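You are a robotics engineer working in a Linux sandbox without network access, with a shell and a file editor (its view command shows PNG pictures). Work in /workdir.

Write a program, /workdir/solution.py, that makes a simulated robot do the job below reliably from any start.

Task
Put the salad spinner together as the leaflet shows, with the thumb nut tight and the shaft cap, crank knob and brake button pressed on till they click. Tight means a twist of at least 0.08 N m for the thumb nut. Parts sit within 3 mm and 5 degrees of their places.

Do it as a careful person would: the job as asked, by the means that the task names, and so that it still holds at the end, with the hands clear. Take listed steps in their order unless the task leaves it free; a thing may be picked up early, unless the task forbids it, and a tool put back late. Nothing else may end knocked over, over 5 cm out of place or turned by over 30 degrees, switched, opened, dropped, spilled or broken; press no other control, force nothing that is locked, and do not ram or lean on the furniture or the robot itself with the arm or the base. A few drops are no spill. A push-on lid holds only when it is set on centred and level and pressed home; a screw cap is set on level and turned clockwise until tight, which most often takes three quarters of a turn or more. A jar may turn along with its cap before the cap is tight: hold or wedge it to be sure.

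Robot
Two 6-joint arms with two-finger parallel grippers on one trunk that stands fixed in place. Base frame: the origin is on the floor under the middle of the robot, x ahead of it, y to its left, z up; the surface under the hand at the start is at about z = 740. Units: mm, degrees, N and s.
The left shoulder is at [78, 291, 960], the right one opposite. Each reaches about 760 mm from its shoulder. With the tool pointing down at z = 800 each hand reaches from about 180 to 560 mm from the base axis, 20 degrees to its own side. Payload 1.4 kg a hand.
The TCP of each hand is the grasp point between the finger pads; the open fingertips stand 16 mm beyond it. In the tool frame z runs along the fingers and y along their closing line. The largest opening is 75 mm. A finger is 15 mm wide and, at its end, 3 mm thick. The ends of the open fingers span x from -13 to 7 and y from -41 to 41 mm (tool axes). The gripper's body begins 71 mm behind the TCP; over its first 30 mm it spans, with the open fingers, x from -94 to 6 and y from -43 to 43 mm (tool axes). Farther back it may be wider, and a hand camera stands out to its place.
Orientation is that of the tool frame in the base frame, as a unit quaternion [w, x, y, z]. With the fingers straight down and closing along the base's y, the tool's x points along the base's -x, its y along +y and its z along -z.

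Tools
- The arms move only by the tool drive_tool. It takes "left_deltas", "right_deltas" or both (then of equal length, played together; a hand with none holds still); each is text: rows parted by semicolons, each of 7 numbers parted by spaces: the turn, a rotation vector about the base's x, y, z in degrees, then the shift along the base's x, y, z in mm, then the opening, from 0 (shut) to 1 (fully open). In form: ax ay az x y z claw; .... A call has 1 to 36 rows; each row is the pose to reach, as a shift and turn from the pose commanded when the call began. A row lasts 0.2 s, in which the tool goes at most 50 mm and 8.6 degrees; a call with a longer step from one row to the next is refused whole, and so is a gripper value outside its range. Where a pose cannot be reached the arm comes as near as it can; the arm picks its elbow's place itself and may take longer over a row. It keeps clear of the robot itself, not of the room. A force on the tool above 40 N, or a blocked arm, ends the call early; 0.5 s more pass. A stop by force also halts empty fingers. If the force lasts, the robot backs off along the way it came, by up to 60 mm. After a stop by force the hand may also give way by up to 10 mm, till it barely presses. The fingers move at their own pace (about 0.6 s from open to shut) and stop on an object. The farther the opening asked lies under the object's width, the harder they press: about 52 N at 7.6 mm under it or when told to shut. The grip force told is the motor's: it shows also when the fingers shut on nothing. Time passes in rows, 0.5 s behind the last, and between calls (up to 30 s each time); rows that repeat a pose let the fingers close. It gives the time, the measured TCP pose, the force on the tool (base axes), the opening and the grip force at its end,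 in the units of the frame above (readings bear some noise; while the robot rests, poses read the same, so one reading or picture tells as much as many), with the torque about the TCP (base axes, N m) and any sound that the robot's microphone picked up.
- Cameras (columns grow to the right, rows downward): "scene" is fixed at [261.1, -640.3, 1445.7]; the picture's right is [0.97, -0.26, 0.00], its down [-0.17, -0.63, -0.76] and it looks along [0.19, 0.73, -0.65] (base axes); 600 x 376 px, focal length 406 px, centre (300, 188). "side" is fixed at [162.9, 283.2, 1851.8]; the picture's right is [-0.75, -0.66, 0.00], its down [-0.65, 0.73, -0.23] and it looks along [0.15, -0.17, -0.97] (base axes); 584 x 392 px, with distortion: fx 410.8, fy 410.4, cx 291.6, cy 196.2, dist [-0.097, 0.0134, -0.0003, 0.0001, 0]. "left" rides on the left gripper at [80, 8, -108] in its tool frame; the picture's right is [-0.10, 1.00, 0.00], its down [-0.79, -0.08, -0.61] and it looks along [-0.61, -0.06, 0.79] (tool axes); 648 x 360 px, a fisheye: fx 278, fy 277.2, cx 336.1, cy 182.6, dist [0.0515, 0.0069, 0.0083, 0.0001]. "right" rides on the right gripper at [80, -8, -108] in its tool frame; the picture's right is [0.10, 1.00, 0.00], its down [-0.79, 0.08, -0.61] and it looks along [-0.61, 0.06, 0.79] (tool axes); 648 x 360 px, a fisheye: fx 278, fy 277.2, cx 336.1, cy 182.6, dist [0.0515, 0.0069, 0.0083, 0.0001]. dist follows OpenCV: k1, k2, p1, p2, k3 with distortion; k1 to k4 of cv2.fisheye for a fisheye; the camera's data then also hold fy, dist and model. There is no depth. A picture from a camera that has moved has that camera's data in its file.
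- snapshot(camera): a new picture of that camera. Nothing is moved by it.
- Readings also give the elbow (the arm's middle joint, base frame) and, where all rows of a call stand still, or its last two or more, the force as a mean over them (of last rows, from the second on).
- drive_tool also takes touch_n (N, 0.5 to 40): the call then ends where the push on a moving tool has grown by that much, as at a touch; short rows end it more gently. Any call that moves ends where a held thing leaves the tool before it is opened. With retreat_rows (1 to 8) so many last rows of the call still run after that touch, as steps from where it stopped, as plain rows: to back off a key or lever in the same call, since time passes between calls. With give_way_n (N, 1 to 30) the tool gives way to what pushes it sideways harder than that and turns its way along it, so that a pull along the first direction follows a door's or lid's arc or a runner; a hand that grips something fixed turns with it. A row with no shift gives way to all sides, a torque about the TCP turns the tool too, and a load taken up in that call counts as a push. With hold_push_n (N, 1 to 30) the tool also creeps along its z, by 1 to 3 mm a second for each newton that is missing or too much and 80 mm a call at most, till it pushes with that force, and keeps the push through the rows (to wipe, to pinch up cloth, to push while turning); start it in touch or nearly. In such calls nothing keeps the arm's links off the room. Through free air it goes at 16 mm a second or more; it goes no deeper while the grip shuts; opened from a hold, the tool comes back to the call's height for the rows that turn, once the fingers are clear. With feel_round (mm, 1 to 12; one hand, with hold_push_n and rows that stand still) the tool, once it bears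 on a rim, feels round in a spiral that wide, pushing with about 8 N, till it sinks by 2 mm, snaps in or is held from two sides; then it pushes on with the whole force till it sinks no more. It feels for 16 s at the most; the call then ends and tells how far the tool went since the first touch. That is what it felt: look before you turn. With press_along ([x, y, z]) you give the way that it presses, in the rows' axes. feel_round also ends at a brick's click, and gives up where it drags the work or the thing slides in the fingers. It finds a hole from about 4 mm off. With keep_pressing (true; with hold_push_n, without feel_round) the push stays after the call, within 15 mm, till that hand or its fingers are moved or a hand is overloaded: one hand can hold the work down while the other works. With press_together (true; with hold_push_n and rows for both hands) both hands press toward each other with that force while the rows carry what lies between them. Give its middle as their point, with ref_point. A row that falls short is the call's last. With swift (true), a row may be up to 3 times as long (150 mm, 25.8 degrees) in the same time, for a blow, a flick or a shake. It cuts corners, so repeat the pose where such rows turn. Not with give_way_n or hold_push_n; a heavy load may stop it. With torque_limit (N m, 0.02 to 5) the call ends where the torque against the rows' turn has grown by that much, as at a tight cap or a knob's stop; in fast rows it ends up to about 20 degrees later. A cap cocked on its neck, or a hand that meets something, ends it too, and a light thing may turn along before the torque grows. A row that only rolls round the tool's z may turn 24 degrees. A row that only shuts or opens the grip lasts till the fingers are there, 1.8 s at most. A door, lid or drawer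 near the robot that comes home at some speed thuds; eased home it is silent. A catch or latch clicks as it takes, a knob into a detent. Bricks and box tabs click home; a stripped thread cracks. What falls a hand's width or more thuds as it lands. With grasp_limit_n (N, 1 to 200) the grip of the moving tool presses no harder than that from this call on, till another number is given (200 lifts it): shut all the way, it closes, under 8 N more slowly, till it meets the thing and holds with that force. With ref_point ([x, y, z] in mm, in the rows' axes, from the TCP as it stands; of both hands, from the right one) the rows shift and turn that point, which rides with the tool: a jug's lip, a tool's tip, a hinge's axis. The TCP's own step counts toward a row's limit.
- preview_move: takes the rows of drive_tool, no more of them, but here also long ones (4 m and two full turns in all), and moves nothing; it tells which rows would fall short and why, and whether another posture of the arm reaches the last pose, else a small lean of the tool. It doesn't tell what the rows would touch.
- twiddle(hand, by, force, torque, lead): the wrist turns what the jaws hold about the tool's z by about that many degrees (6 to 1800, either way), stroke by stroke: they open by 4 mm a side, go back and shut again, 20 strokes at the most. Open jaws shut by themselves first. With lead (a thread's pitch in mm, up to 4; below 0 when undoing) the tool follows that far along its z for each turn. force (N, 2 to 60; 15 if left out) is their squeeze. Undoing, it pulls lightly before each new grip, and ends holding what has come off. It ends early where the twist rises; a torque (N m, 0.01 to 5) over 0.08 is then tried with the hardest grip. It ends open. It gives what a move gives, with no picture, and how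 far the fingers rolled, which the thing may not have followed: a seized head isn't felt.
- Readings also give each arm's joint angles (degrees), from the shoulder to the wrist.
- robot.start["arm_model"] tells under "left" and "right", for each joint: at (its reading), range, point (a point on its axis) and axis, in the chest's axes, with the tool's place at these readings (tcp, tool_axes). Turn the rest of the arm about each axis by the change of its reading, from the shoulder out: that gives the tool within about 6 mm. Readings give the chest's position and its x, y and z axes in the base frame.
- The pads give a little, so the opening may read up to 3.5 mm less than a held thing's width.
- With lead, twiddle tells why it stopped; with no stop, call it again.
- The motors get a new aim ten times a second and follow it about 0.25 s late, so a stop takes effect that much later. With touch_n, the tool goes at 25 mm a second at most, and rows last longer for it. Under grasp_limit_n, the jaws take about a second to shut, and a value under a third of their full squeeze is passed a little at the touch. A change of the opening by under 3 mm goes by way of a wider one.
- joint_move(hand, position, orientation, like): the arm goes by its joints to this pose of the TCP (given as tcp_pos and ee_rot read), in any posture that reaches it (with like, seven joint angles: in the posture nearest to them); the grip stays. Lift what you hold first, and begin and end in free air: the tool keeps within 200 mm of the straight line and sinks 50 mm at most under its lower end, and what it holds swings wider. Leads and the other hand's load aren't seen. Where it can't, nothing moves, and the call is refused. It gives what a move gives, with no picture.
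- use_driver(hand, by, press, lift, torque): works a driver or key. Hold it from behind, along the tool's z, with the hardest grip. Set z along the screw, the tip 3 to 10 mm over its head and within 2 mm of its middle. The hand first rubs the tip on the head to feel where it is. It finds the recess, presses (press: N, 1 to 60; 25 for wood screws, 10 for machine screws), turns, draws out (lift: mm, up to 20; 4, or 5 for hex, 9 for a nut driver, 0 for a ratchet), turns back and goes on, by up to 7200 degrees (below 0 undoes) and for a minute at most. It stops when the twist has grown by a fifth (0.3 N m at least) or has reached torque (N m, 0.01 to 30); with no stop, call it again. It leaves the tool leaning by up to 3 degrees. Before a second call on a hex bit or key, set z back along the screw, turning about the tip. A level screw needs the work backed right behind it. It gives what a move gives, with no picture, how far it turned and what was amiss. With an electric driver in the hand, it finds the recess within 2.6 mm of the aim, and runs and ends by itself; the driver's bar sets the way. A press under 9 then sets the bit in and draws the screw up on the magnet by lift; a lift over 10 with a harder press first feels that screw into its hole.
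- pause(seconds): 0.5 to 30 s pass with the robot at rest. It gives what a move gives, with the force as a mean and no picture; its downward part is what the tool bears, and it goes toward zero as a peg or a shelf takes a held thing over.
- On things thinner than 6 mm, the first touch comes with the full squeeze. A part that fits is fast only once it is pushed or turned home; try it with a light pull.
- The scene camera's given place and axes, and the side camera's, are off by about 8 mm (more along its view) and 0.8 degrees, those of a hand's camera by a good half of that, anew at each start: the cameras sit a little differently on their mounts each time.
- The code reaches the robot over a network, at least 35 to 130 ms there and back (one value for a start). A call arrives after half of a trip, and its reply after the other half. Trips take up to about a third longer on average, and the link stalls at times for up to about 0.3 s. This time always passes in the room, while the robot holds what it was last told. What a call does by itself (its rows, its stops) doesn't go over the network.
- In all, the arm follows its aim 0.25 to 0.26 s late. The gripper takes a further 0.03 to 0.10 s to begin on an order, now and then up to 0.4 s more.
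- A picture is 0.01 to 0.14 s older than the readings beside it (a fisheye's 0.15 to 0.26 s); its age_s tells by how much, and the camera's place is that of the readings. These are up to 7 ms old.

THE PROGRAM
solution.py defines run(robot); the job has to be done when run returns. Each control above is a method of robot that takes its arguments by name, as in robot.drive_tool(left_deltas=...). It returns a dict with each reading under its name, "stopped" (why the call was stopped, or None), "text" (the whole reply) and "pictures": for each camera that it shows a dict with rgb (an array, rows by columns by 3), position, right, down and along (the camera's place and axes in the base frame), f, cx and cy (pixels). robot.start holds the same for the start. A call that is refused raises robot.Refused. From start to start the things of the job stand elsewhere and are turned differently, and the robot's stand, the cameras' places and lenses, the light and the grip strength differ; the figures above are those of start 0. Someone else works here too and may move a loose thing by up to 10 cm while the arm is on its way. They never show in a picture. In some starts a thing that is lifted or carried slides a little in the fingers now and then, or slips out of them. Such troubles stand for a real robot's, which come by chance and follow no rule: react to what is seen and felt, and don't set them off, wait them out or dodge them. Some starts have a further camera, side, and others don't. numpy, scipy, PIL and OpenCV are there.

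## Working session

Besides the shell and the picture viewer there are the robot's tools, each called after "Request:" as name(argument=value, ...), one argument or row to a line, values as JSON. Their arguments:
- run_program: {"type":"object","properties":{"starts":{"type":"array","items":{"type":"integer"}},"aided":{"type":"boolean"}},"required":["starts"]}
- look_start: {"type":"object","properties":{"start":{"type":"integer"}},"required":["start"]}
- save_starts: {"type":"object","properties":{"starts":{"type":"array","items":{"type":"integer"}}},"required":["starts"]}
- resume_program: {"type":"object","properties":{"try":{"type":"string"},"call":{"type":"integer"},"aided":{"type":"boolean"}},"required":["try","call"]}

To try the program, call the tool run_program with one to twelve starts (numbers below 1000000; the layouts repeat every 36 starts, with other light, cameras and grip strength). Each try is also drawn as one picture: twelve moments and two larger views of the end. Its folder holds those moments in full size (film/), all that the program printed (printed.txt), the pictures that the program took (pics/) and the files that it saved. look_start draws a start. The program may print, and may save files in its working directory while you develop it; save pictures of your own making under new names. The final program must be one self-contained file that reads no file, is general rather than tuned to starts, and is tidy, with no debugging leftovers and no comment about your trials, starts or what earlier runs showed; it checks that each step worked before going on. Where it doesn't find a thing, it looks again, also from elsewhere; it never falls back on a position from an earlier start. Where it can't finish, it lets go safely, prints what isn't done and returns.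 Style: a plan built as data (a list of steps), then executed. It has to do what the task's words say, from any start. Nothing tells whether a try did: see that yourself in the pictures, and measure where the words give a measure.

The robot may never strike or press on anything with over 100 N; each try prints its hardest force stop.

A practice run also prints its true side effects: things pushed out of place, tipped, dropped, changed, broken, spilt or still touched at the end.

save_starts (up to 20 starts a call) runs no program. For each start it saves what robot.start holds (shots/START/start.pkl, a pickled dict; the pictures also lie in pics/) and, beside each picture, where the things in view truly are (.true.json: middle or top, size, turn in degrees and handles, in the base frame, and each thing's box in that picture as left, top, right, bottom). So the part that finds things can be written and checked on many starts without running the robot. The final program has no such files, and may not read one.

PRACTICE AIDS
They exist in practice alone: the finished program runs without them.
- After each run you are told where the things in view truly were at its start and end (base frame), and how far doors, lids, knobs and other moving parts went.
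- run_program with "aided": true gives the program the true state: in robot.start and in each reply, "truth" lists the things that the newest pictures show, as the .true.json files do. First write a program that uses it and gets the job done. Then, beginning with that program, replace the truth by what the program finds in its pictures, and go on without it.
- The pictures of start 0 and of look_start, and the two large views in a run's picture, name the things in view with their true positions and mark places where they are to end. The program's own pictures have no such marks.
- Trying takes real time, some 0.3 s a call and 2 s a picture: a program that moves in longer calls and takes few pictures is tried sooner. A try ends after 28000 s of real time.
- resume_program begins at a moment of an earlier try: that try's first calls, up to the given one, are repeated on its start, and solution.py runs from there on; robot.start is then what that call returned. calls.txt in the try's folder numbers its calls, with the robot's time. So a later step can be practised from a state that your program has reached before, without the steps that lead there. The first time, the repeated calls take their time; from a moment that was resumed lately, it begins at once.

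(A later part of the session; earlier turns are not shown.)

```bash
cd /workdir && cat src/p4*.py
```

```text
# ---------------------------------------------------------------- finding things

SIDES = ('left', 'right')
STRAY, STRAY_RANGE = np.array([.14, .09, .09, .1, .1, .1]), 25.
COLOUR = {'bowl': 'tinted', 'basket': 'green', 'disc': 'yellow', 'lid': 'white', 'wheel': 'red', 'gear': 'red',
          'cap': 'green', 'nut': 'black', 'knob': 'white', 'button': 'orange'}
LARGE = ('lid', 'disc', 'basket', 'bowl')
SMALL = ('wheel', 'gear', 'cap', 'nut', 'knob', 'button')
TOOTHED, TUMBLING = ('wheel', 'gear'), SMALL[1:]
CELL = 3.
# For the search from above: the height of the part's mark, and (inner radius, outer radius, weight) of rings.
PATTERN = {
    'lid': (11, [(0, 88, 1), (102, 118, -1)]), 'disc': (10, [(0, 72, 1), (88, 104, -1)]),
    'basket': (45, [(0, 65, 1), (105, 125, -1)]), 'bowl': (1, [(57, 74, 1), (25, 48, -.6), (88, 100, -.4)]),
    'wheel': (10, [(0, 27, 1), (43, 52, -1)]), 'gear': (8, [(0, 11, 1), (22, 30, -1)]),
    'cap': (9, [(0, 8, 1), (19, 26, -1)]), 'nut': (9, [(0, 10, 1), (20, 27, -1)]),
    'knob': (31, [(0, 7, 1), (15, 22, -1)]), 'button': (8, [(0, 10, 1), (21, 28, -1)])}


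def window(inner, outer):
    half = int(outer / CELL) + 1
    distance = CELL * np.hypot(*np.ogrid[-half:half + 1, -half:half + 1])
    inside = ((distance >= inner) & (distance <= outer)).astype(np.float32)
    return inside / inside.sum()


class World:
    """Where the parts are and how the arms' readings err."""

    def __init__(self):
        self.belief, self.bodies, self.stances = Belief(), {}, {}
        self.count, self.gains = 0, {side: np.ones(3) for side in SIDES}
        for side in SIDES:
            self.belief.reset((side, 'mount'), [3, 3, 5.5, .35, .35, .35])
            self.belief.reset((side, 'zero'), np.full(6, 1.8))
            self.belief.reset((side, 'base'), np.full(3, 6.))
            self.belief.reset((side, 'sag'), [0, .03, .04, .3, .35, .3], [0, .055, .02, .5, .7, .5])

    def note(self, stances):
        """Takes note of the arms' postures for a picture."""
        for side, stance in stances.items():
            earlier = self.stances.get(side)
            way = 1e3 if earlier is None else norm(stance.joints - earlier.joints)
            if way < .15:
                stance.stray = earlier.stray
            else:
                self.count += 1
                stance.stray = 'stray', self.count
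                if earlier is None:
                    self.belief.reset(stance.stray, STRAY)
                else:
                    self.belief.follow(stance.stray, earlier.stray, .93 * math.exp(-way / STRAY_RANGE), STRAY)
            self.stances[side] = stance
        return dict(self.stances)

    def accept(self, fit):
        self.belief = fit.belief
        for name, body in self.bodies.items():
            body.rest = body.rest @ nudge(self.belief[name])
            self.belief.mean[self.belief.at[name]] = 0
        current = [stance.stray for stance in self.stances.values()]
        for key in [k for k in self.belief.at if k[0] == 'stray' and k[1] < self.count - 4 and k not in current]:
            self.belief.drop(key)

    def put(self, name, rest, spread, carrier=None):
        self.bodies[name] = Body(carrier, rest)
        self.belief.reset(name, spread)

    def frame(self, name):
        """The pose of a thing that is not held."""
        body = self.bodies[name]
        return body.rest if body.carrier is None else self.frame(body.carrier) @ body.rest

    def middle(self, name):
        return carry(self.frame(name), Z * SHAPES[name].height / 2)

    def root(self, name):
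        carrier = self.bodies[name].carrier
        return self.root(carrier) if carrier in self.bodies else carrier or name

    def group(self, root):
        return [name for name in self.bodies if self.root(name) == root]

    def sight(self, picture, belief=None):
        return Sight(picture, self.bodies, belief or self.belief)

    def fit(self, pictures, names, reaches=(6, 4, 2.5, 1.5, 1.5), guesses=()):
        """The best fit from what is believed, or from a guess: a thing and a change of its pose."""
        names, fits = [name for name in names if name != 'bowl' or self.group(name) == [name]], []
        for name, change in [(None, 0), *guesses]:
            start = self.belief.mean.copy()
            start[self.belief.at.get(name, [])] += change
            fits.append(fit_outlines(pictures, self.bodies, self.belief, names, reaches, start))
        return max(fits, key=lambda fit: fit.share(*names))

    def overhead(self, pictures, colour, xs, ys, heights, but):
        """For each picture, a colour's map on a level surface, and where nothing known hides it."""
        cells = grid(xs, ys)
        points = np.c_[cells, heights(cells)]
        for picture in pictures:
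            sight = self.sight(picture)
            coarse = grid(range(0, picture.rgb.shape[0], 4), range(0, picture.rgb.shape[1], 4))[:, ::-1]
            depths = sight.cast(coarse, but)[0].reshape(-(-picture.rgb.shape[0] // 4), -1)
            depths = cv2.erode(np.minimum(depths, 5e3).astype(np.float32), np.ones((3, 3)))
            spots, away = sight.project(points), norm(points - sight.eye)
            seen = picture.contains(spots) & (pixels(depths, spots / 4) > away - 3)
            sharpness = np.clip((sight.eye[2] - points[:, 2]) / away * (400 / away) ** 2, 0, 2)
            like = pixels(likeness(colour, picture.rgb).astype(np.float32), spots)
            yield [a.reshape(len(xs), -1).astype(np.float32) for a in (like * seen, seen, sharpness)]

    def ground(self, places, lid_counts=False):
        """The height of the board, the table or the mounted lid at these places."""
        if 'board' not in self.bodies:
            return np.full(places.shape[:-1], BOARD_TOP)
        x, y = np.moveaxis(places[..., :2] - self.bodies['board'].rest[:2, 3], -1, 0)
        heights = np.where((x > BOARD_FRONT) & (abs(y) < BOARD_SIDE), BOARD_TOP, TABLE_TOP)
        if lid_counts and self.bodies['lid'].carrier == 'bowl':
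            top = carry(self.frame('lid'), 11 * Z)
            return np.where(norm(places[..., :2] - top[:2]) < 90, top[2], heights)
        return heights

    def search(self, name, pictures, around=None, within=150.):
        """The likeliest places of a part as (score, foot), best first."""
        lift, but = PATTERN[name][0], [name, 'board']
        if name in LARGE and name in self.bodies and self.root(name) == 'bowl':
            lift += self.frame(name)[2, 3] - BOARD_TOP
            but += self.group('bowl')
        low, high = np.array([150., -640]), np.array([780., 680])
        if 'board' in self.bodies:
            board = self.bodies['board'].rest[:2, 3]
            low, high = board + [TABLE_FRONT - 5, -600], board + [190, 600]
        if around is not None:
            low, high = np.maximum(low, around[:2] - within), np.minimum(high, around[:2] + within)
        border = PATTERN[name][1][-1][1]
        xs, ys = (np.arange(a - border, b + border, CELL) for a, b in zip(low, high))
        total, weights = 0, .3
        for like, seen, sharpness in self.overhead(pictures, COLOUR[name], xs, ys,
                                                   lambda cells: self.ground(cells, name in SMALL) + lift, but):
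            score, covered = 0, 1
            for inner, outer, weight in PATTERN[name][1]:
                area = cv2.filter2D(seen, -1, window(inner, outer))
                score = score + weight * cv2.filter2D(like, -1, window(inner, outer)) / np.maximum(area, .02)
                covered = covered * ramp(area, *((.3, .9) if weight > 0 else (0, .3)))
            total, weights = total + score * covered * sharpness, weights + covered * sharpness
        score, cells = (total / weights).ravel(), grid(xs, ys)
        score[((cells < low) | (cells > high)).any(1)] = 0
        found = []
        for _ in range(3):
            best = cells[score.argmax()]
            found.append((score.max(), np.r_[best, self.ground(best, name in SMALL)]))
            score[norm(cells - best) < border] = 0
        return found

    def amount(self, pictures, colour, points, but, belief=None):
        """The mean likeness at points (any shape, the last but one axis is averaged) where they are in view."""
        total, count = 0, 1e-6
        for picture in pictures:
            sight = self.sight(picture, belief)
            flat = points.reshape(-1, 3)
            spots = sight.project(flat)
            seen = picture.contains(spots) & (sight.cast(spots, but)[0] > norm(flat - sight.eye) - 3)
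            like = likeness(colour, pixels(picture.rgb, spots))
            total = total + (like * seen).reshape(points.shape[:-1]).sum(-1)
            count = count + seen.reshape(points.shape[:-1]).sum(-1)
        return total / count

    def find_handle(self, pictures, frame):
        """The lid's pose with the turn that its green handle shows."""
        yaws = np.arange(0, 360, 3)
        patch = grid((-6, 0, 6), range(-30, 31, 10), (26, 35)) + [*HANDLE, 0]
        options = frame @ pose(axes=about(Z, yaws))
        green = self.amount(pictures, 'green', carry(options, patch), ['lid'])
        return options[(green + np.roll(green, 3) + np.roll(green, -3)).argmax()]

    def find_pin(self, pictures, frame):
        """The wheel's pose with the turn that its metal pin shows."""
        options = frame @ pose(axes=about(Z, np.arange(26) * 360 / 26))
        top, stem = (carry(options, np.concatenate([ring(1.5, 5, z) for z in heights]) + [*CRANK_PIN, 0])
                     for heights in ((24,), (14, 17, 20)))
        score = self.amount(pictures, 'white', top, ['wheel']) - self.amount(pictures, 'red', stem, ['wheel'])
        return options[(score + .2 * (np.arange(26) == 0)).argmax()]

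    def find_mount(self, picture):
        """A first guess of how the camera sits, from the outlines of the fingers."""
        sight, key = self.sight(picture), (picture.side, 'mount')
        steps = grid(np.arange(-9, 9.1, .75), np.arange(-9, 9.1, .75), np.arange(-15, 15.1, 1.5))
        dark, score = np.log(picture.rgb.max(-1) + 8), 0
        for way in FINGERS:
            points, _, normals, _ = sight.outline((picture.side, way))
            points = carry(sight.to_camera @ sight.frame((picture.side, way))[0], points)
            spots = picture.project(points - steps[:, None])
            step = pixels(dark, spots + 1.5 * normals) - pixels(dark, spots - 1.5 * normals)
            score = score + np.clip(step, -.5, .5).sum(1)
        return key, steps, score

    def find_board(self, pictures):
        """The board's place from its front and side edges, near the bowl that stands on it."""
        guess = self.bodies['bowl'].rest[:3, 3] * [1, 1, 0] + [-45, 0, BOARD_TOP]
        self.put('board', pose(guess), [3, 3, 0, 0, 0, .2])
        points, _, _, outward = SHAPES['board'].edges[SHAPES['board'].colours == 'light'].transpose(1, 0, 2)
        steps = np.arange(-120, 120, 1.5)
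        for axis in (X, Y):
            edge, score = abs(outward @ axis) > .5, 0
            for picture in pictures:
                sight = self.sight(picture)
                trial = points[edge] + guess + steps[:, None, None] * axis
                spots = [sight.project(trial + way * outward[edge]) for way in (-2, 2)]
                inside, outside = (np.log(pixels(picture.rgb, s)[..., 2] + 8) for s in spots)
                score = score + (np.clip(inside - outside, -.3, .3) * picture.contains(spots[0])).sum(1)
            guess = guess + axis * steps[(score * np.exp(-(steps / 150) ** 2)).argmax()]
        self.put('board', pose(guess), [3, 3, 0, 0, 0, .2])

    def calibrate(self, pictures):
        """Finds the large parts in pictures from many postures, and with them the arms' errors."""
        fingers = list(product(SIDES, FINGERS))
        for side in SIDES:
            guesses = [self.find_mount(p) for p in pictures if p.side == side]
            key, steps, _ = guesses[0]
            self.belief.mean[self.belief.at[key][:3]] = steps[sum(score for _, _, score in guesses).argmax()]
        for name in LARGE:
            score, foot = self.search(name, pictures)[0]
            if score < .1:
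                raise Trouble(f'the {name} is not to be seen')
            lean = 5 if name in ('lid', 'disc') else 0
            self.put(name, pose(foot), [15, 15, lean + .2, lean + .1, lean + .1, 8 * (name == 'lid')])
        self.bodies['lid'].rest = self.find_handle(pictures, self.bodies['lid'].rest)
        prior = self.belief
        self.belief = self.fit(pictures, fingers, (2.5, 1.5)).belief
        self.belief = self.fit(pictures, LARGE, (24, 20, 16, 12, 8, 6, 4, 3)).belief
        lid = self.sight(pictures[0]).frame('lid')[0]
        self.bodies['lid'].rest = self.find_handle(pictures, lid) @ inverse(nudge(self.belief['lid']))
        self.find_board(pictures)
        prior.reset('board', self.belief.spread('board'))
        fit = fit_outlines(pictures, self.bodies, prior, fingers + ['board', *LARGE], (4, 3, 2, 1.5, 1.5),
                           self.belief.mean)
        if min(fit.share(name) for name in LARGE) < .25:
            raise Trouble('the pictures do not agree')
        self.accept(fit)
        self.balance(pictures)
        return fit

    def balance(self, pictures):
        """Takes each camera's colour cast out, by the colour of the board."""
        points = carry(self.bodies['board'].rest, grid(range(-150, 100, 20), range(-400, 400, 20), [0]))
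        for side in SIDES:
            own, colours = [p for p in pictures if p.side == side], []
            for picture in own:
                sight = self.sight(picture)
                spots = sight.project(points)
                colours += list(pixels(picture.rgb, spots[picture.contains(spots) & (sight.cast(spots)[1] == 'wood')]))
            cast = np.log(np.array(colours) + 8) - WOOD
            gains = np.exp(-np.median(cast - cast[:, 1:2], axis=0))
            self.gains[side] *= gains
            for picture in own:
                picture.rgb *= gains

    def rests(self, name, foot):
        """The ways in which a part may rest near a place, as (pose, spread, handicap)."""
        shape, around = SHAPES[name], ring(SHAPES[name].radius + 12, 16)
        levels = self.ground(foot + around) if foot[2] < 800 else foot[2:]
        phases = about(Z, np.arange(3) * shape.period / 3) if name in TOOTHED else [np.eye(3)]
        twist = min(shape.period / 5, 8)
        options = [(pose(np.r_[foot[:2], level], axes), [8, 8, .3, .3, .3, twist], 0)
                   for level in set(levels) for axes in phases]

        def tipped(way, tilt, height, spread, phase=np.eye(3)):
            axes = about(Z, way) @ about(Y, tilt) @ about(Z, -way * (name == 'lid')) @ phase
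            options.append((pose(np.r_[foot[:2], height] - axes[:, 2] * shape.height / 2, axes), spread, .05))

        if len(set(levels)) > 1:
            downhill = 90 * round(heading(around[levels == TABLE_TOP].mean(0)) / 90)
            for tilt, phase in product((20, 45) if name in TUMBLING else (400 / shape.radius,), phases):
                tipped(downhill, tilt, 748 + shape.height / 2, [8, 8, 4, 8, 8, twist], phase)
        for way, level in product(range(0, 180, 30) if name in TUMBLING else (), set(levels)):
            tipped(way, 90, level + shape.radius, [1, 8, 8, 12, 2, 2 * twist])
        return options

    def choose(self, name, pictures, options, carrier=None, reach=10, along=()):
        """Sets a part to the option that fits best. Returns that fit, and its lead over other tilts."""
        reaches, trials = [r for r in (24, 20, 16, 10, 8, 6, 4) if r <= reach] + [2.5, 2, 1.5, 1.5], []
        for rest, spread, handicap in options:
            self.put(name, rest, spread, carrier)
            fit = self.fit(pictures, {name, *along}, reaches)
            axis = (rest @ nudge(fit.belief[name]))[:3, 2]
            trials.append((fit.share(name, *along) - handicap, axis, self.bodies[name], fit))
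        score, axis, self.bodies[name], fit = max(trials, key=lambda trial: trial[0])
        return fit, score - max((trial[0] for trial in trials if abs(trial[1] @ axis) < .92), default=0)

    def upside_down(self, name, pictures):
        """Whether the hole, which is in the foot alone, shows at the end that is taken for the top."""
        shape, evidence = SHAPES[name], 0
        for picture, (height, way) in product(pictures, ((0, -1), (shape.height, 1))):
            sight = self.sight(picture)
            frame = sight.frame(name)[0]
            points = carry(frame, np.r_[ring(1.4, 12, height), ring(.68 * shape.radius, 12, height)])
            spots, towards = sight.project(points), sight.eye - points[0]
            seen = picture.contains(spots) & (sight.cast(spots, [name])[0] > norm(towards) - 8)
            if seen[:12].all() and seen[12:].sum() > 5:
                level = np.log(pixels(picture.rgb, spots).max(-1) + 4)
                darker = np.median(level[12:][seen[12:]]) - np.median(level[:12])
                view = ramp(way * unit(towards) @ frame[:3, 2], .25, .6) * min(1, 200 / norm(towards)) ** 4
                evidence += way * view * (np.clip(darker, 0, .8) - .3)
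        return evidence > 0

    def turn_to(self, name, frame):
        """Gives a part another pose of the same outline."""
        body, at = self.bodies[name], self.belief.at[name]
        change = inverse(self.frame(name)) @ frame
        body.rest, step = body.rest @ change, np.eye(len(self.belief.mean))
        step[np.ix_(at, at)] = np.linalg.solve(motions(change), motions(np.eye(4)))
        self.belief.cov = step @ self.belief.cov @ step.T

    def turn_over(self, name):
        self.turn_to(name, self.frame(name) @ pose(Z * SHAPES[name].height, about(X, 180)))
```

```bash
cd /workdir && cat src/p5*.py src/p6*.py
```

```text
# ---------------------------------------------------------------- the arms

FULL_OPENING = 75.
LAG = np.array([.18, .45, .3, .2, .2, .2])
PRELOAD = np.array([.9, 1.3, 1.3, 1.1, 1., 1.])


class Slip(Trouble):
    """A held part has left the fingers."""


class Arm:
    """One arm. Joint angles are as read; tool poses are true ones, by what the world believes."""

    def __init__(self, robot, world, side, readings):
        self.robot, self.world, self.side, self.readings = robot, world, side, readings
        self.chain = Chain(readings['arm_model'][side], readings['chest position'])
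        self.aim, self.opening, self.held, self.held_width = self.read, FULL_OPENING, None, 0.
        self.lead, self.trim, self.clicked = np.zeros(6), np.zeros(6), False
        camera = readings['pictures'][side]
        axes = Rotation.from_matrix(np.array([camera['right'], camera['down'], camera['along']]).T).as_matrix()
        self.mount = inverse(self.read) @ pose(camera['position'], axes)

    @property
    def read(self):
        axes = Rotation.from_quat(np.roll(self.readings[self.side + '_ee_rot'], -1)).as_matrix()
        return pose(self.readings[self.side + '_tcp_pos'], axes)

    @property
    def joints(self):
        return self.chain.joints(self.read)

    @property
    def width(self):
        return self.readings[self.side + '_width']

    @property
    def tool(self):
        return self.tool_at(self.joints)

    def errors(self, joints):
        belief, last = self.world.belief, self.world.stances.get(self.side)
        errors = belief[self.side, 'zero'] + belief[self.side, 'sag'] * self.chain.weight_torques(joints)
        if last is None:
            return errors
        return errors + belief[last.stray] * np.exp(-norm(joints - last.joints) / STRAY_RANGE)[..., None]

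    def tool_at(self, joints):
        return shifted(self.chain.tool(joints + self.errors(joints)), self.world.belief[self.side, 'base'])

    def joints_for(self, tool, rough=False):
        true = self.chain.joints(shifted(tool, -self.world.belief[self.side, 'base']))
        guess = true - self.world.belief[self.side, 'zero']
        return guess if rough else true - self.errors(guess)

    def outward(self, place):
        return heading(place - self.chain.base)

    def call(self, control, **arguments):
        try:
            reply = getattr(self.robot, control)(**arguments)
        except self.robot.Refused as refusal:
            raise Trouble(f'the robot refused a move: {refusal}') from None
        self.readings.update(reply)
        for sound in re.findall('snap|click|pop', str(reply.get('heard'))):
            self.clicked = sound != 'pop'
        if self.held and self.opening == 0 and self.width < self.held_width - 5:
            self.aim = None
            raise Slip(f'the {self.held} slipped out')
        return reply

    def relax(self):
        """Makes the measured pose the commanded one, which takes the load off."""
        read, self.lead, self.trim = self.read, np.zeros(6), np.zeros(6)
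        self.call('joint_move', hand=self.side, position=read[:3, 3].tolist(),
                  orientation=np.roll(Rotation.from_matrix(read[:3, :3]).as_quat(), 1).tolist(),
                  like=list(self.readings[self.side + '_joint angles']))
        self.aim = read

    def drive(self, poses, origin, **options):
        rows = np.c_[turn_of(poses[:, :3, :3] @ origin[:3, :3].T), poses[:, :3, 3] - origin[:3, 3],
                     np.full(len(poses), self.opening / FULL_OPENING)]
        text = ';'.join(' '.join(f'{value:.3f}' for value in row) for row in rows)
        self.aim = None
        return self.call('drive_tool', **{self.side + '_deltas': text}, **options)

    def rows_along(self, path):
        """Poses to command along a path of joint angles, with the joints' friction made up for."""
        rows = []
        for start, end in zip([self.joints, *path], path):
            tools = self.chain.tool(np.linspace(start, end, 9))
            effort = 8 * max(norm(np.diff(tools[:, :3, 3], axis=0)).max() / 38,
                             norm(turn_of(tools[1:, :3, :3] @ np.swapaxes(tools[:-1, :3, :3], 1, 2))).max() / 7.6)
            parts = np.linspace(0, 1, 2 if effort <= 1 else math.ceil(1.6 * effort) + 1)[1:]
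            parts -= .5 * np.sin(2 * np.pi * parts) / (2 * np.pi)
            self.lead = np.where(abs(end - start) > .15, LAG * np.sign(end - start), self.lead)
            rows += list(start + np.outer(parts, end - start) + self.lead + self.trim)
        return self.chain.tool(np.array(rows))

    def follow(self, path):
        if self.aim is None:
            self.relax()
        poses = self.rows_along([*path, path[-1]])
        for part in np.array_split(poses, math.ceil(len(poses) / 16)):
            if self.aim is None:
                self.relax()
            reply = self.drive(part, self.aim)
            short = 'out of reach' in reply['text']
            if reply['stopped'] or (short and norm((self.read - part[-1])[:3, 3]) > 10):
                raise Trouble(f'the {self.side} arm did not get through')
            self.aim = None if short else part[-1]

    def glide(self, target, height):
        """Goes straight up or down by a height to the target, as far as the arm reaches."""
        ways = np.linspace(-height, 0, math.ceil(abs(height) / 12) + 1)[1:]
        path = self.joints_for(shifted(target, np.outer(ways, Z)))
        path = path[np.minimum.accumulate(self.chain.margin(path)) > -2]
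        if len(path):
            self.follow(path)

    def rise(self, height):
        self.glide(shifted(self.tool, Z * height), height)

    def settle(self, target, tolerance):
        """Comes to the target with every joint moving as it would on the way further down."""
        goal = self.joints_for(target)
        if self.chain.margin(goal) < -2:
            raise Trouble(f'the {self.side} arm does not reach')
        sinking = self.joints_for(shifted(target, -Z)) - goal
        backs = np.where(sinking > -.002, 1, -1) * np.maximum(PRELOAD, np.outer(range(6, 40, 2), abs(sinking)))
        back = backs[np.argmax(self.tool_at(goal - backs)[:, 2, 3] > target[2, 3] + 5)]
        for _ in range(6):
            self.follow(goal - np.outer([1, 1, .7, .45, .25, .1, .02, 0], back))
            miss = (self.tool - target)[:3, 3]
            if norm(miss[:2]) < tolerance and abs(miss[2]) < 2:
                return
            self.trim = np.clip(self.trim + .7 * (goal - self.joints), -1.5, 1.5)

    def swing(self, centre, degrees):
        """The joint path that turns the tool about the upright through a point."""
        angles = np.linspace(0, degrees, math.ceil(abs(degrees) / 7.5) + 1)[1:]
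        return self.joints_for(spun(self.tool, centre, about(Z, angles)))

    def circle(self, tools, last):
        """Goes along poses that lie round a part, from the nearest of them to the one named."""
        first = np.argmax(tools[:, :3, 1] @ self.tool[:3, 1])
        self.follow(self.joints_for(tools[np.linspace(first, last, abs(last - first) + 1).round().astype(int)]))

    def press(self, force, rows=10, path=None, **options):
        """Pushes straight down with a force, standing still or along a path."""
        here = self.read
        lower = self.chain.tool(self.joints_for(shifted(self.tool, -5 * Z)))
        if path is None:
            poses = np.array([here] * rows)
        else:
            origin = self.chain.tool(self.joints + self.lead + self.trim)
            poses, here = self.rows_along(path), origin
        return self.drive(poses, here, hold_push_n=force, press_along=unit((lower - self.read)[:3, 3]).tolist(),
                          **options)

    def set_fingers(self, opening, **options):
        if self.aim is None:
            self.relax()
        aim, self.opening = self.aim, min(opening, FULL_OPENING)
        self.drive(aim[None], aim, **options)
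        self.aim = aim


# ---------------------------------------------------------------- planning

TIP = np.array([1.5, 0, 11.5])
PITCHES = np.array([-28, -20, -10, 0, 8, 16, 24, 31, 37, 42, 47.])
FINGER_SKIN = {way: np.r_[shape.corners, shape.solids[0].edges[::2, 0], shape.solids[1].edges[:, 0]]
               for way, shape in FINGERS.items()}
PALM_SKIN = np.concatenate([solid.skin() for solid in PALM.solids])
HAND_BALLS = np.array([[0, 30, -15, 25], [0, -30, -15, 25], [-25, 40, -55, 40], [-25, -40, -55, 40],
                       [-44, 0, -100, 55], [40, 0, -115, 15], [86, 0, -116, 28]], float)
TRUNK_FRONT, TRUNK_TOP = 137., 960.
LINK_RADIUS = 45.
EYE = np.array([80., 0, -108])
GRIP_ROOM, RELEASE_ROOM, TURN_ROOM = 20., 13., 11.
STROKE_STEP, THREAD_CAUGHT, THREAD_PITCH = 7.5, 6.5, 1.
ONE_WAY = ('lid', 'wheel')


@dataclass(frozen=True)
class Site:
    """Where a part is gripped: a point, the width there, the squeeze, and the ways to close on it."""
    point: tuple
    width: float
    force: float
    ways: tuple = tuple(range(0, 360, 15))


SITES = {
    'basket': [Site((0, 0, 42), 20, 40)], 'disc': [Site((0, 0, 18), 12, 40)],
    'lid': [Site((*HANDLE, 20), 16, 50, (90, 270)), Site((*STUD, 20), 8, 50)],
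    'wheel': [Site((0, 0, 18), 18, 35)], 'gear': [Site((0, 0, 7.5), 28.5, 20)], 'cap': [Site((0, 0, 8), 20, 40)],
    'nut': [Site((0, 0, 8.5), 24, 25)], 'knob': [Site((0, 0, 20), 18, 40)], 'button': [Site((0, 0, 7.5), 26, 40)]}


@dataclass
class Move:
    """One way to take a part somewhere: grasp is the tool's pose on the part."""
    cost: float
    arm: Arm
    site: Site
    grasp: np.ndarray
    goal: np.ndarray


def grasp_at(point, ways, pitches):
    return pose(point, tool_axes(ways, pitches)) @ pose(-TIP)


def balls(arm, joints):
    """Balls along the links and round the hand: centres and radii."""
    points, _, tool = arm.chain.links(joints + arm.world.belief[arm.side, 'zero'])
    centres = [points[..., i:i + 1, :] * (1 - part) + points[..., i + 1:i + 2, :] * part
               for i, parts in ((1, (.5, .75, 1)), (2, (.25, .5, .75, 1)), (3, (1,))) for part in parts]
    return (np.concatenate(centres + [carry(tool, HAND_BALLS[:, :3])], -2),
            np.r_[[LINK_RADIUS] * len(centres), HAND_BALLS[:, 3]])


def trunk_gaps(tools):
    centres = carry(tools, HAND_BALLS[:, :3])
    return np.maximum(centres[..., 0] - TRUNK_FRONT, centres[..., 2] - TRUNK_TOP) - HAND_BALLS[:, 3]


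def strain(arm, joints):
    """How awkward postures are; infinite where they cannot be taken."""
    margin, (_, _, elbow, wrist, swing, roll) = arm.chain.margin(joints), np.moveaxis(joints, -1, 0)
    cost = (8 * ramp(-margin, -12, -2) ** 2 + ((swing - 90) / 45) ** 2 + (roll / 80) ** 2
            + 3 * ramp(-elbow, -50, -25) + 6 * ramp(elbow, 135, 155))
    folded = (elbow > 158) | ((wrist < 5) & (elbow > 125)) | (trunk_gaps(arm.chain.tool(joints)).min(-1) < 0)
    return np.where((margin > 2) & ~folded, cost, np.inf)


class Room:
    """What one arm has to keep clear of."""

    def __init__(self, arm, other=None, without=()):
        self.arm, world, self.other = arm, arm.world, None
        self.frames = {name: world.frame(name) for name, body in world.bodies.items()
                       if body.carrier not in SIDES and name not in without}
        if other:
            self.other = balls(other, other.joints)
            if other.held:
                self.frames[other.held] = other.tool @ world.bodies[other.held].rest

    def gaps(self, points):
        flat = points.reshape(-1, 3)
        gaps = flat[:, 2] - 900 if not self.frames else np.full(len(flat), 90.)
        for name, frame in self.frames.items():
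            near = np.flatnonzero(norm(flat - frame[:3, 3]) < SHAPES[name].extent + (1e3 if name == 'board' else 110))
            local = (flat[near] - frame[:3, 3]) @ frame[:3, :3]
            gaps[near] = np.minimum.reduce([gaps[near]] + [piece.gap(local) for piece in BULK[name]])
        return gaps.reshape(points.shape[:-1])

    def other_gaps(self, points):
        if self.other is None:
            return np.full(points.shape[:-1], 1e3)
        return (norm(points[..., None, :] - self.other[0]) - self.other[1]).min(-1)

    def clearances(self, tools, joints, opening, load=np.zeros((0, 3))):
        """For each pose, the gaps round the hand, its load and the links; fingertips count 4 mm thinner."""
        hand = np.concatenate([skin + Y * way * opening / 2 for way, skin in FINGER_SKIN.items()] + [PALM_SKIN])
        centres, radii = balls(self.arm, joints)
        links = radii == LINK_RADIUS
        return np.concatenate([self.gaps(carry(tools, hand)) + 4 * (hand[:, 2] > 8), self.gaps(carry(tools, load)),
                               self.gaps(centres[..., links, :]) - LINK_RADIUS,
                               self.other_gaps(centres) - radii - 20, trunk_gaps(tools) + 25], -1)

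    def crowding(self, tools, opening, lifts=(0,), least=4.5):
        """A cost for standing close to things, at poses and above them; infinite where the hand would touch."""
        cost = np.zeros(len(tools))
        for lift in lifts:
            live = np.flatnonzero(np.isfinite(cost))
            if len(live):
                raised = shifted(tools[live], Z * lift)
                joints = self.arm.joints_for(raised, rough=True)
                gaps = self.clearances(raised, joints, opening)
                cost[live] += np.where((gaps.min(1) > least) & (self.arm.chain.margin(joints) > 1),
                                       (np.maximum(least + 9 - gaps, 0) ** 2).sum(1) / 400, np.inf)
        return cost

    def climb(self, tool, level):
        """Joint angles from a pose up to a level, drawn in where the arm would not reach straight up."""
        inward = -unit((tool[:3, 3] - self.arm.chain.base) * [1, 1, 0])
        changes = grid(range(0, 100, 8), range(0, 25, 6))
        changes = changes[np.argsort(changes @ [1, 2.5])]
        path = [self.arm.joints_for(tool)]
        for lift in np.linspace(0, level - tool[2, 3], max(0, math.ceil((level - tool[2, 3]) / 28)) + 1)[1:]:
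            options = pose(tool[:3, 3] + Z * lift + np.outer(changes[:, 0], inward),
                           about(np.cross(Z, inward), changes[:, 1]) @ tool[:3, :3])
            joints = self.arm.joints_for(options)
            reached = self.arm.chain.margin(joints) > 1
            if reached.any():
                path.append(joints[reached.argmax()])
        return path

    def route(self, goal, opening, load=np.zeros((0, 3))):
        """A joint path to a pose: up, across and down, as low as leaves room."""
        start, routes = self.arm.tool, []
        for level in range(int(min(start[2, 3], goal[2, 3])), 1060, 30):
            path = self.climb(start, level) + self.climb(goal, level)[::-1]
            joints = np.concatenate([np.linspace(a, b, 2 + int(abs(b - a).max() / 1.5)) for a, b in zip(path, path[1:])])
            tools = self.arm.tool_at(joints)
            gaps = self.clearances(tools, joints, opening, load).min(1)
            gone = np.r_[0, np.cumsum(norm(np.diff(carry(tools, HAND_BALLS[:, :3]), axis=0)).max(1))]
            wanted = np.minimum.reduce([np.full(len(gaps), 25.)] + [
                gap - 2 + .3 * np.maximum(way - 25, 0) for gap, way in ((gaps[0], gone), (gaps[-1], gone[-1] - gone))])
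            if (gaps >= wanted).all():
                return path[1:]
            routes.append(((gaps - np.minimum(wanted, 10)).min(), path[1:]))
        spare, path = max(routes, key=lambda route: route[0])
        if spare < -3:
            raise Trouble(f'no free way for the {self.arm.side} arm')
        return path

    def view(self, point, distance, elevation, earlier=()):
        """The cost and the pose of the best look at a point, from another side than the earlier eyes."""
        ways, pitches, lengths, aside = grid(range(-90, 91, 15), range(-10, 51, 10), distance + np.array([0, 40, 90]),
                                             (-.8, -.4, 0, .4, .8)).T
        lines = unit(Z - .4 * X + np.outer(aside, Y)) * lengths[:, None]
        tools = pose(point, tool_axes(ways + self.arm.outward(point), pitches)) @ pose(-EYE - lines)
        joints, eyes = self.arm.joints_for(tools, rough=True), carry(tools, [EYE])[:, 0]
        cost = (strain(self.arm, joints) + ((90 - tilt_of(unit(eyes - point)) - elevation) / 13) ** 2
                + (lengths - distance) / 20 + 3 * aside ** 2)
        for eye in earlier:
            cost += 10 * ramp(unit(eyes - point) @ unit(eye - point), .55, 1)
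        centres, radii = balls(self.arm, joints)
        cost[(self.other_gaps(centres) - radii).min(1) < 45] = np.inf
        best = np.argsort(cost)[:90]
        lines = point + unit(eyes[best] - point)[:, None] * np.arange(30, 170, 7.)[:, None]
        hidden = np.minimum(self.gaps(lines), self.other_gaps(lines) + 10).min(1)
        cost = cost[best] + self.crowding(tools[best], FULL_OPENING, least=20) + 12 * ramp(-hidden, -10, 0)
        return cost.min(), tools[best[cost.argmin()]]

    def strokes(self, frame, site):
        """The best sweep of the hand round a part, clockwise: its cost and its grasps."""
        ways, sweeps = np.arange(135, -136, -STROKE_STEP) + self.arm.outward(frame[:3, 3]), [(np.inf, None)]
        for pitch in PITCHES[PITCHES >= 0]:
            tools = grasp_at(carry(frame, site.point), ways, pitch)
            cost = strain(self.arm, self.arm.joints_for(tools, rough=True))
            able = np.flatnonzero(np.isfinite(cost))
            cost[able] += self.crowding(tools[able], site.width + TURN_ROOM, (0, THREAD_CAUGHT), least=3.5)
            for first, last in combinations(range(len(ways)), 2):
                if 30 <= (last - first) * STROKE_STEP <= 195:
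                    sweeps.append((cost[first:last + 1].mean() + pitch / 15 + 2e3 / (last - first) / STROKE_STEP,
                                   tools[first:last + 1]))
        cost, tools = min(sweeps, key=lambda sweep: sweep[0])
        return cost, None if tools is None else shifted(tools, -frame[:3, 3])

    def grasps(self, name, frame, site, flips):
        """The grasps on a part at a pose that this arm can take: costs, grasps and their pitches."""
        ways, pitches = grid(site.ways, np.arange(-180, 180, 7.5) if flips else PITCHES).T
        grasps = grasp_at(site.point, ways, pitches)
        tools = frame @ grasps
        slant = tilt_of(-tools[:, :3, 2])
        cost = strain(self.arm, self.arm.joints_for(tools, rough=True)) + (tools[:, 2, 1] / .15) ** 2
        able = np.flatnonzero(np.isfinite(cost) & (slant < 52) & (abs(tools[:, 2, 1]) < .45))
        self.frames[name] = frame
        cost = cost[able] + self.crowding(tools[able], site.width + GRIP_ROOM, (0, 14, 34))
        del self.frames[name]
        order = np.argsort(cost)[:np.isfinite(cost).sum()]
        if name not in ONE_WAY:
            order = order[np.unique(pitches[able][order], return_index=True)[1]]
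        return cost[order], grasps[able][order], pitches[able][order]

    def best(self, site, cost, grasps, goals, lifts):
        """The cheapest of the pairs of a grasp and a goal that leaves room for the hand."""
        tools = goals @ grasps
        cost = cost + strain(self.arm, self.arm.joints_for(tools, rough=True))
        order = np.argsort(cost)[:np.isfinite(cost).sum()]
        for some in np.array_split(order[:600], max(1, len(order[:600]) // 60)):
            total = cost[some] + self.crowding(tools[some], site.width + RELEASE_ROOM, lifts)
            if np.isfinite(total).any():
                pick = some[total.argmin()]
                return Move(total.min(), self.arm, site, grasps[pick], goals[pick])
        return None


def cheapest(moves):
    return min((move for move in moves if move), key=lambda move: move.cost, default=None)


class Planner:
    """Chooses the arm, the grasp and, where one move will not do, a place to set the part down."""

    def __init__(self, arms, name, tried):
        self.name, self.tried, self.world = name, tried, arms[0].world
        self.rooms = [Room(arm, without=[name]) for arm in arms]

    def holds(self, frame, flips=False):
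        for room, site in product(self.rooms, SITES[self.name]):
            cost, grasps, pitches = room.grasps(self.name, frame, site, flips)
            for move in self.tried:
                if move.arm is room.arm and move.site == site:
                    cost = cost + 4 * ramp(grasps[:, :3, 2] @ move.grasp[:3, 2], .9, 1)
            if len(cost):
                yield room, site, cost + (site.width < 10) * 2, grasps, pitches

    def direct(self, frame, goals, costs, lift):
        moves = []
        for room, site, cost, grasps, pitches in self.holds(frame):
            cost = cost + ((pitches - 8) / 22) ** 2
            one, other = grid(range(len(cost)), range(len(goals))).astype(int).T
            moves.append(room.best(site, cost[one] + costs[other], grasps[one], goals[other], (0, lift)))
        return cheapest(moves)

    def free_spots(self, frame, count):
        """Well spread places on the board with room for the part and a hand."""
        room, radius = self.rooms[0], SHAPES[self.name].radius
        low, high = np.array([BOARD_FRONT, -BOARD_SIDE]) + radius + 22, np.array([BOARD_BACK, BOARD_SIDE]) - radius - 22
        spots = carry(room.frames['board'], grid(*(np.arange(a, b, 15) for a, b in zip(low, high)), [0]))
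        space = np.min([norm((spots - other[:3, 3])[:, :2]) - SHAPES[name].radius
                        for name, other in room.frames.items() if name != 'board'], axis=0) - radius
        stretch = norm(spots[:, :2] - [[[60, 300]], [[60, -300]]])
        cost = np.where(space > 15, 6 * ramp(-space, -70, -15) + norm(spots - frame[:3, 3]) / 250
                        + (abs(stretch - 420) / 80).min(0) + ramp(stretch.max(0), 500, 650), np.inf)
        chosen = []
        while len(chosen) < count and np.isfinite(cost.min()):
            chosen.append((cost.min(), spots[cost.argmin()]))
            cost[norm(spots - chosen[-1][1]) < 65] = np.inf
        return chosen

    def set_down(self, holds, spot):
        """The best move to a spot: the part comes to stand there, or else to lie on its side."""
        moves, shape = [], SHAPES[self.name]
        steady = {'knob': 14, 'wheel': 12}.get(self.name, 33 if self.name in TUMBLING else 5)
        for room, site, cost, grasps, pitches in holds:
            one, pitch, way = grid(range(len(cost)), PITCHES, range(-105, 106, 15)).T
            one = one.astype(int)
            tilt = abs(wrapped(pitch - pitches[one]))
            price = cost[one] + ((pitch - 8) / 25) ** 2 + np.where(
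                tilt <= steady, 6 * (tilt / steady) ** 2, 40 + ((tilt - 90) / 7) ** 2)
            keep = (tilt <= steady) | ((abs(tilt - 90) < 19) & (self.name in TUMBLING))
            axes = tool_axes(way[keep] + room.arm.outward(spot), pitch[keep]) @ np.swapaxes(
                grasps[one[keep], :3, :3], 1, 2)
            places = spot - axes[:, :, 2] * [1, 1, 0] * shape.height / 2
            places[:, 2] -= (axes[:, 2] @ SKIN[self.name].T).min(1) - 1.5
            moves.append(room.best(site, price[keep], grasps[one[keep]], pose(places, axes), (0, 30)))
        return cheapest(moves)

    def by_way_of(self, frame, goals, costs, lift):
        """The best first move, where the part has to be set down and taken anew."""
        holds, moves = list(self.holds(frame, self.name in TUMBLING)), []
        for cost, spot in self.free_spots(frame, 7):
            move = self.set_down(holds, spot)
            if move:
                axes = move.goal[:3, :3]
                onward = None
                if tilt_of(axes[:, 2]) < 45:
                    onward = self.direct(pose(spot, between(axes[:, 2], Z) @ axes), goals, costs, lift)
                move.cost += cost + (onward.cost if onward else 40)
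                moves.append(move)
        return cheapest(moves)
```

```bash
cd /workdir && sed -n 1,300p src/p7*.py
```

```text
# ---------------------------------------------------------------- the job

@dataclass(frozen=True)
class Step:
    """A part goes to a seat on its host. It first touches entry mm above that and waits at hover mm."""
    part: str
    host: str
    seat: tuple
    entry: float
    hover: float
    finish: str


PLAN = [
    Step('basket', 'bowl', (0, 0, 8.4), 12, 45, 'set'),
    Step('disc', 'bowl', (0, 0, 77), 7, 28, 'set'),
    Step('lid', 'bowl', (0, 0, 87), 8, 42, 'set'),
    Step('gear', 'disc', (0, 0, 21.5), 20.5, 28, 'key'),
    Step('cap', 'disc', (0, 0, 34), 8, 16, 'click'),
    Step('wheel', 'lid', (*STUD, 12), 31, 39, 'mesh'),
    Step('nut', 'lid', (*STUD, 33), 10, 18, 'screw'),
    Step('knob', 'wheel', (*CRANK_PIN, 11), 13, 21, 'click'),
    Step('button', 'lid', (*PEG, 11.2), 8, 16, 'click'),
]
ATTEMPTS = 9
CLICK_FORCES = (14, 22, 30)
TURNING = Site((0, 0, 10), 24, 20)
TWISTS = [(20, 6, .2), (25, 10, .25)]  # squeeze, push and torque limit: to run the nut down, and to tighten it
PARK = (200, 500, 1000, 50, 0)
SURVEYS = [[(250, 380, 980, 10, 0), (350, 420, 980, -40, 10), (470, 260, 960, -10, 25), (380, 120, 985, 30, 8),
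            (340, 50, 980, -40, 18)],
           [(330, 480, 990, 30, 10), (400, 330, 1000, 0, 15), (260, 200, 980, -25, 0), (430, 60, 980, -20, 30)]]


def stand(side, x, y, z, yaw, pitch):
    way = 1 if side == 'left' else -1
    return pose((x, y * way, z), tool_axes(yaw * way, pitch))


class Builder:
    """Carries out the plan."""

    def __init__(self, robot):
        self.world, readings = World(), dict(robot.start)
        self.arms = [Arm(robot, self.world, side, readings) for side in SIDES]
        self.first_pictures, self.taken_from = robot.start['pictures'], None
        self.unsure, self.close_ups, self.tried, self.parked = set(SMALL), [], [], set()

    # -------- moving and looking

    def other(self, arm):
        return self.arms[arm is self.arms[0]]

    def frame(self, name):
        body = self.world.bodies[name]
        return self.arms[SIDES.index(body.carrier)].tool @ body.rest if body.carrier in SIDES else self.world.frame(name)

    def travel(self, arm, goal, opening=FULL_OPENING, alone=True):
        if alone:
            self.park(self.other(arm))
        self.parked.discard(arm)
        load = carry(self.world.bodies[arm.held].rest, SKIN[arm.held]) if arm.held else np.zeros((0, 3))
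        opening = 0 if arm.held else opening
        path = Room(arm, self.other(arm)).route(goal, max(arm.width, opening), load)
        arm.opening, arm.trim = opening, np.zeros(6)
        arm.follow(path)

    def park(self, arm):
        if arm not in self.parked:
            self.travel(arm, stand(arm.side, *PARK), alone=False)
            self.parked.add(arm)

    def picture(self, arm, data=None):
        data = data or arm.call('snapshot', camera=arm.side)['pictures'][arm.side]
        stances = self.world.note({a.side: Stance(a.side, a.chain, a.read, a.width) for a in self.arms})
        return Picture(data, arm.side, stances, arm.mount, self.world.gains[arm.side])

    def survey(self, stands):
        pictures = []
        for arm in self.arms:
            for place in stands:
                self.travel(arm, stand(arm.side, *place))
                pictures.append(self.picture(arm))
        return pictures

    def get_bearings(self):
        pictures = [self.picture(arm, self.first_pictures[arm.side]) for arm in self.arms]
        for stands in SURVEYS:
            pictures += self.survey(stands)
            before = self.world.belief.copy()
            try:
                self.world.calibrate(pictures)
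                break
            except Trouble:
                self.world.belief, self.world.bodies = before, {}
        else:
            raise Trouble('the large parts were not found')
        for name in SMALL:
            score, foot = self.world.search(name, pictures)[0]
            if score > .3:
                options = self.world.rests(name, foot)[:None if name == 'wheel' else 1]
                self.world.accept(self.world.choose(name, pictures, options, reach=6)[0])

    def glance(self, point, distance, earlier=()):
        """A picture of a point from the arm that gets the best view of it."""
        eyes = [self.world.sight(picture).eye for picture in earlier]
        views = [(*Room(arm).view(point, distance, 55, eyes), arm) for arm in self.arms]
        cost, goal, arm = min(views, key=lambda view: view[0] + 3 * (view[2] in self.parked))
        if not np.isfinite(cost):
            raise Trouble('there is no room for a look')
        self.travel(arm, goal)
        return self.picture(arm)

    def watch(self, arm, point, distance):
        """Brings the other arm where it sees a point from the side; returns the arms that see it."""
        watcher = self.other(arm)
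        cost, goal = Room(watcher, arm).view(point, distance, 30, [carry(arm.tool, EYE)])
        if np.isfinite(cost):
            try:
                self.travel(watcher, goal, alone=False)
                return [arm, watcher]
            except Trouble:
                self.park(watcher)
        return [arm]

    def update(self, pictures, without=(), doubted=None):
        """Fits what is known to new pictures. Things that have left their places are sought nearby."""
        world = self.world
        names = [name for name in world.bodies if name not in without and world.root(name) not in self.unsure]
        fingers = [(arm.side, way) for arm in self.arms for way in FINGERS if not arm.held]
        guesses = [(doubted, np.r_[shift, 0, 0, 0]) for shift in ring(3, 4)] if doubted else []
        if 'lid' in names and world.root('lid') == 'bowl' and world.belief.spread('lid')[5] > 1.8:
            guesses += [('lid', np.r_[np.zeros(5), yaw]) for yaw in (-14, -7, 7, 14)]
        fit = world.fit(pictures, names + fingers, guesses=guesses)
        gone = [name for name in names if name in COLOUR
                and fit.evidence(*world.group(name)) > 14 and fit.share(*world.group(name)) < .25]
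        if gone:
            fit = world.fit(pictures, [name for name in names if world.root(name) not in gone] + fingers)
        world.accept(fit)
        for name in gone:
            self.unsure.add(name)
            self.seek(self.top() if name == 'bowl' else name, pictures)
        return fit

    def top(self):
        """The uppermost large part of what has been built."""
        return next(name for name in LARGE if self.world.root(name) == 'bowl')

    def seek(self, name, pictures):
        """Looks for a thing round its last place, and takes note if it has moved. Tells whether it was seen."""
        world = self.world
        known = name in world.bodies
        score, foot = world.search(name, pictures, world.middle(name) if known else None)[0]
        if score < {'bowl': .2}.get(name, .3 if name in LARGE else .45):
            return False
        if not known or norm(foot - world.middle(name) * [1, 1, 0] - foot * Z) > 4 + SHAPES[name].radius / 2.5:
            root = world.root(name) if known else name
            world.put(root, pose(foot, world.frame(root)[:3, :3] if root == 'bowl' else np.eye(3)), [8, 8, .3, .2, .2, 0])
            self.unsure.add(root)
            self.close_ups = []
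        return True

    def locate(self, name):
        """Looks at a loose part, or at what has been built, from several sides until its pose is certain."""
        world, self.close_ups = self.world, []
        seen = self.top() if name == 'bowl' else name
        self.unsure.add(name)
        distance, misses = 240 if name in LARGE else 175, 0
        for _ in range(8):
            if name not in world.bodies or misses > 1:
                pictures, misses = self.survey(SURVEYS[len(self.tried) % 2]), 0
                self.update(pictures)
                if name != 'bowl':
                    world.bodies.pop(name, None)
                if not self.seek(seen, pictures):
                    break
            picture = self.glance(world.middle(seen), 290 if misses else distance, self.close_ups)
            self.update([picture])
            if not self.seek(seen, [picture]):
                misses += 1
                continue
            self.close_ups = self.close_ups[-2:] + [picture]
            if len(self.close_ups) > 1 and self.identify(name, seen, self.close_ups):
                self.unsure.discard(name)
                return
        raise Trouble(f'the {name} was not found')

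    def identify(self, name, seen, pictures):
        """Works out how a thing lies; tells whether the pictures leave no doubt."""
        world, before = self.world, self.world.bodies[name]
        foot = world.search(seen, pictures, world.middle(seen), 40)[0][1]
        if name == 'bowl':
            options = [(pose(place, before.rest[:3, :3]), [10, 10, .3, .2, .2, 0], 0)
                       for place in (foot, before.rest[:3, 3])]
            if seen == 'lid':
                world.bodies[name] = Body(None, options[0][0])
                world.turn_to('lid', world.find_handle(pictures, world.frame('lid')))
                world.belief.loosen('lid', 8 * np.eye(6)[5])
        else:
            options = world.rests(name, foot)
            if name == 'lid':
                options = [(world.find_handle(pictures, rest), *others) for rest, *others in options]
        fit, lead = world.choose(name, pictures, options, reach=24 if name in LARGE else 10, along={seen} - {name})
        if fit.share(seen) < (.35 if name in LARGE else .45) or (lead < .08 and len(pictures) < 3):
            world.bodies[name] = before
            return False
        world.accept(fit)
        self.tell_ends(name, pictures)
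        return True

    def tell_ends(self, name, pictures):
        """Settles what the outline leaves open: which end is the top, or where the wheel's pin is."""
        world = self.world
        if name == 'wheel':
            world.turn_to(name, world.find_pin(pictures, world.frame(name)))
        elif name == 'gear' and world.frame(name)[:3, 2] @ [-.3, 0, 1] < 0:
            world.turn_over(name)
        elif name in TUMBLING[1:] and world.upside_down(name, pictures):
            world.turn_over(name)

    # -------- taking and setting down

    def goals(self, step):
        """The poses in which a part may end, and what speaks against each."""
        yaws = np.arange(0, 360, 15) + 7
        goals = self.world.frame(step.host) @ pose(step.seat, about(Z, yaws))
        spots = {'lid': ((STUD, 1), (PEG, .3)), 'wheel': ((CRANK_PIN, .3),)}.get(step.part, ())
        costs = np.zeros(len(goals))
        for spot, weight in spots:
            stretch = np.min([norm((carry(goals, [[*spot, 0]])[:, 0] - arm.chain.base)[:, :2]) for arm in self.arms], 0)
            costs += weight * (np.maximum(stretch - 470, 0) / 32) ** 2
        return goals, costs - costs.min()

    def choose_move(self, step):
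        """The next move for a part, and whether it ends on the seat."""
        planner, frame = Planner(self.arms, step.part, self.tried), self.world.frame(step.part)
        goals, costs = self.goals(step)
        direct = planner.direct(frame, goals, costs, step.hover)
        if direct and direct.cost < 22:
            return direct, True
        detour = planner.by_way_of(frame, goals, costs, step.hover)
        if direct and (not detour or direct.cost < detour.cost + 4):
            return direct, True
        if not detour:
            raise Trouble(f'the {step.part} cannot be gripped')
        return detour, False

    def take(self, name, move):
        world, arm, site = self.world, move.arm, move.site
        self.tried.append(move)
        planned = world.frame(name)
        skin, spot = carry(planned, SKIN[name]), carry(planned, site.point)
        lift = skin[norm((skin - spot)[:, :2]) < 45, 2].max() + 14 - spot[2]
        self.travel(arm, shifted(planned @ move.grasp, Z * lift), site.width + GRIP_ROOM)
        world.belief.loosen(name, [1, 1, .2, 0, 0, 0])
        picture = self.picture(arm)
        share = self.update([picture], doubted=name).share(name)
        if name not in self.unsure and name in SMALL:
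            self.tell_ends(name, self.close_ups + [picture])
        if share < .35 or name in self.unsure or norm(turn_of(world.frame(name)[:3, :3] @ planned[:3, :3].T)) > 20:
            self.unsure.add(name)
            raise Trouble(f'the {name} does not lie as it seemed')
        target = world.frame(name) @ move.grasp
        arm.settle(shifted(target, Z * lift), 1.2)
        arm.glide(target, -lift)
        arm.set_fingers(0, grasp_limit_n=site.force)
        self.unsure.add(name)
        if not -4.5 < arm.width - site.width < 3:
            arm.set_fingers(site.width + GRIP_ROOM)
            arm.rise(lift)
            raise Trouble(f'the fingers missed the {name}')
        self.taken_from = world.frame(name)
        rest = inverse(arm.tool) @ self.taken_from
        world.put(name, shifted(rest, -Y * carry(rest, site.point)[1]),
                  [.8, .8, .8, 1.5, 1.5, min(SHAPES[name].period, 5)], arm.side)
        arm.held, arm.held_width = name, arm.width
        self.unsure.discard(name)
        arm.rise(lift + 12)

    def let_go(self, arm, lift):
        name, frame = arm.held, self.frame(arm.held)
        arm.held = None
        self.world.put(name, frame, [2, 2, 2, 3, 3, min(SHAPES[name].period, 6)])
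        self.unsure.add(name)
        if not arm.opening:
            arm.set_fingers(arm.held_width + RELEASE_ROOM)
        arm.rise(lift)

    def set_down(self, arm, goal):
        target = goal @ inverse(self.world.bodies[arm.held].rest)
        self.travel(arm, shifted(target, 24 * Z))
        arm.glide(target, -24)
        self.let_go(arm, 40)

    # -------- mounting

    def seat(self, step):
        """The pose on the seat that is nearest to the part's own."""
        host, axes = self.world.frame(step.host), self.frame(step.part)[:3, :3]
        seat = pose(carry(host, step.seat), between(axes[:, 2], host[:3, 2]) @ axes)
```

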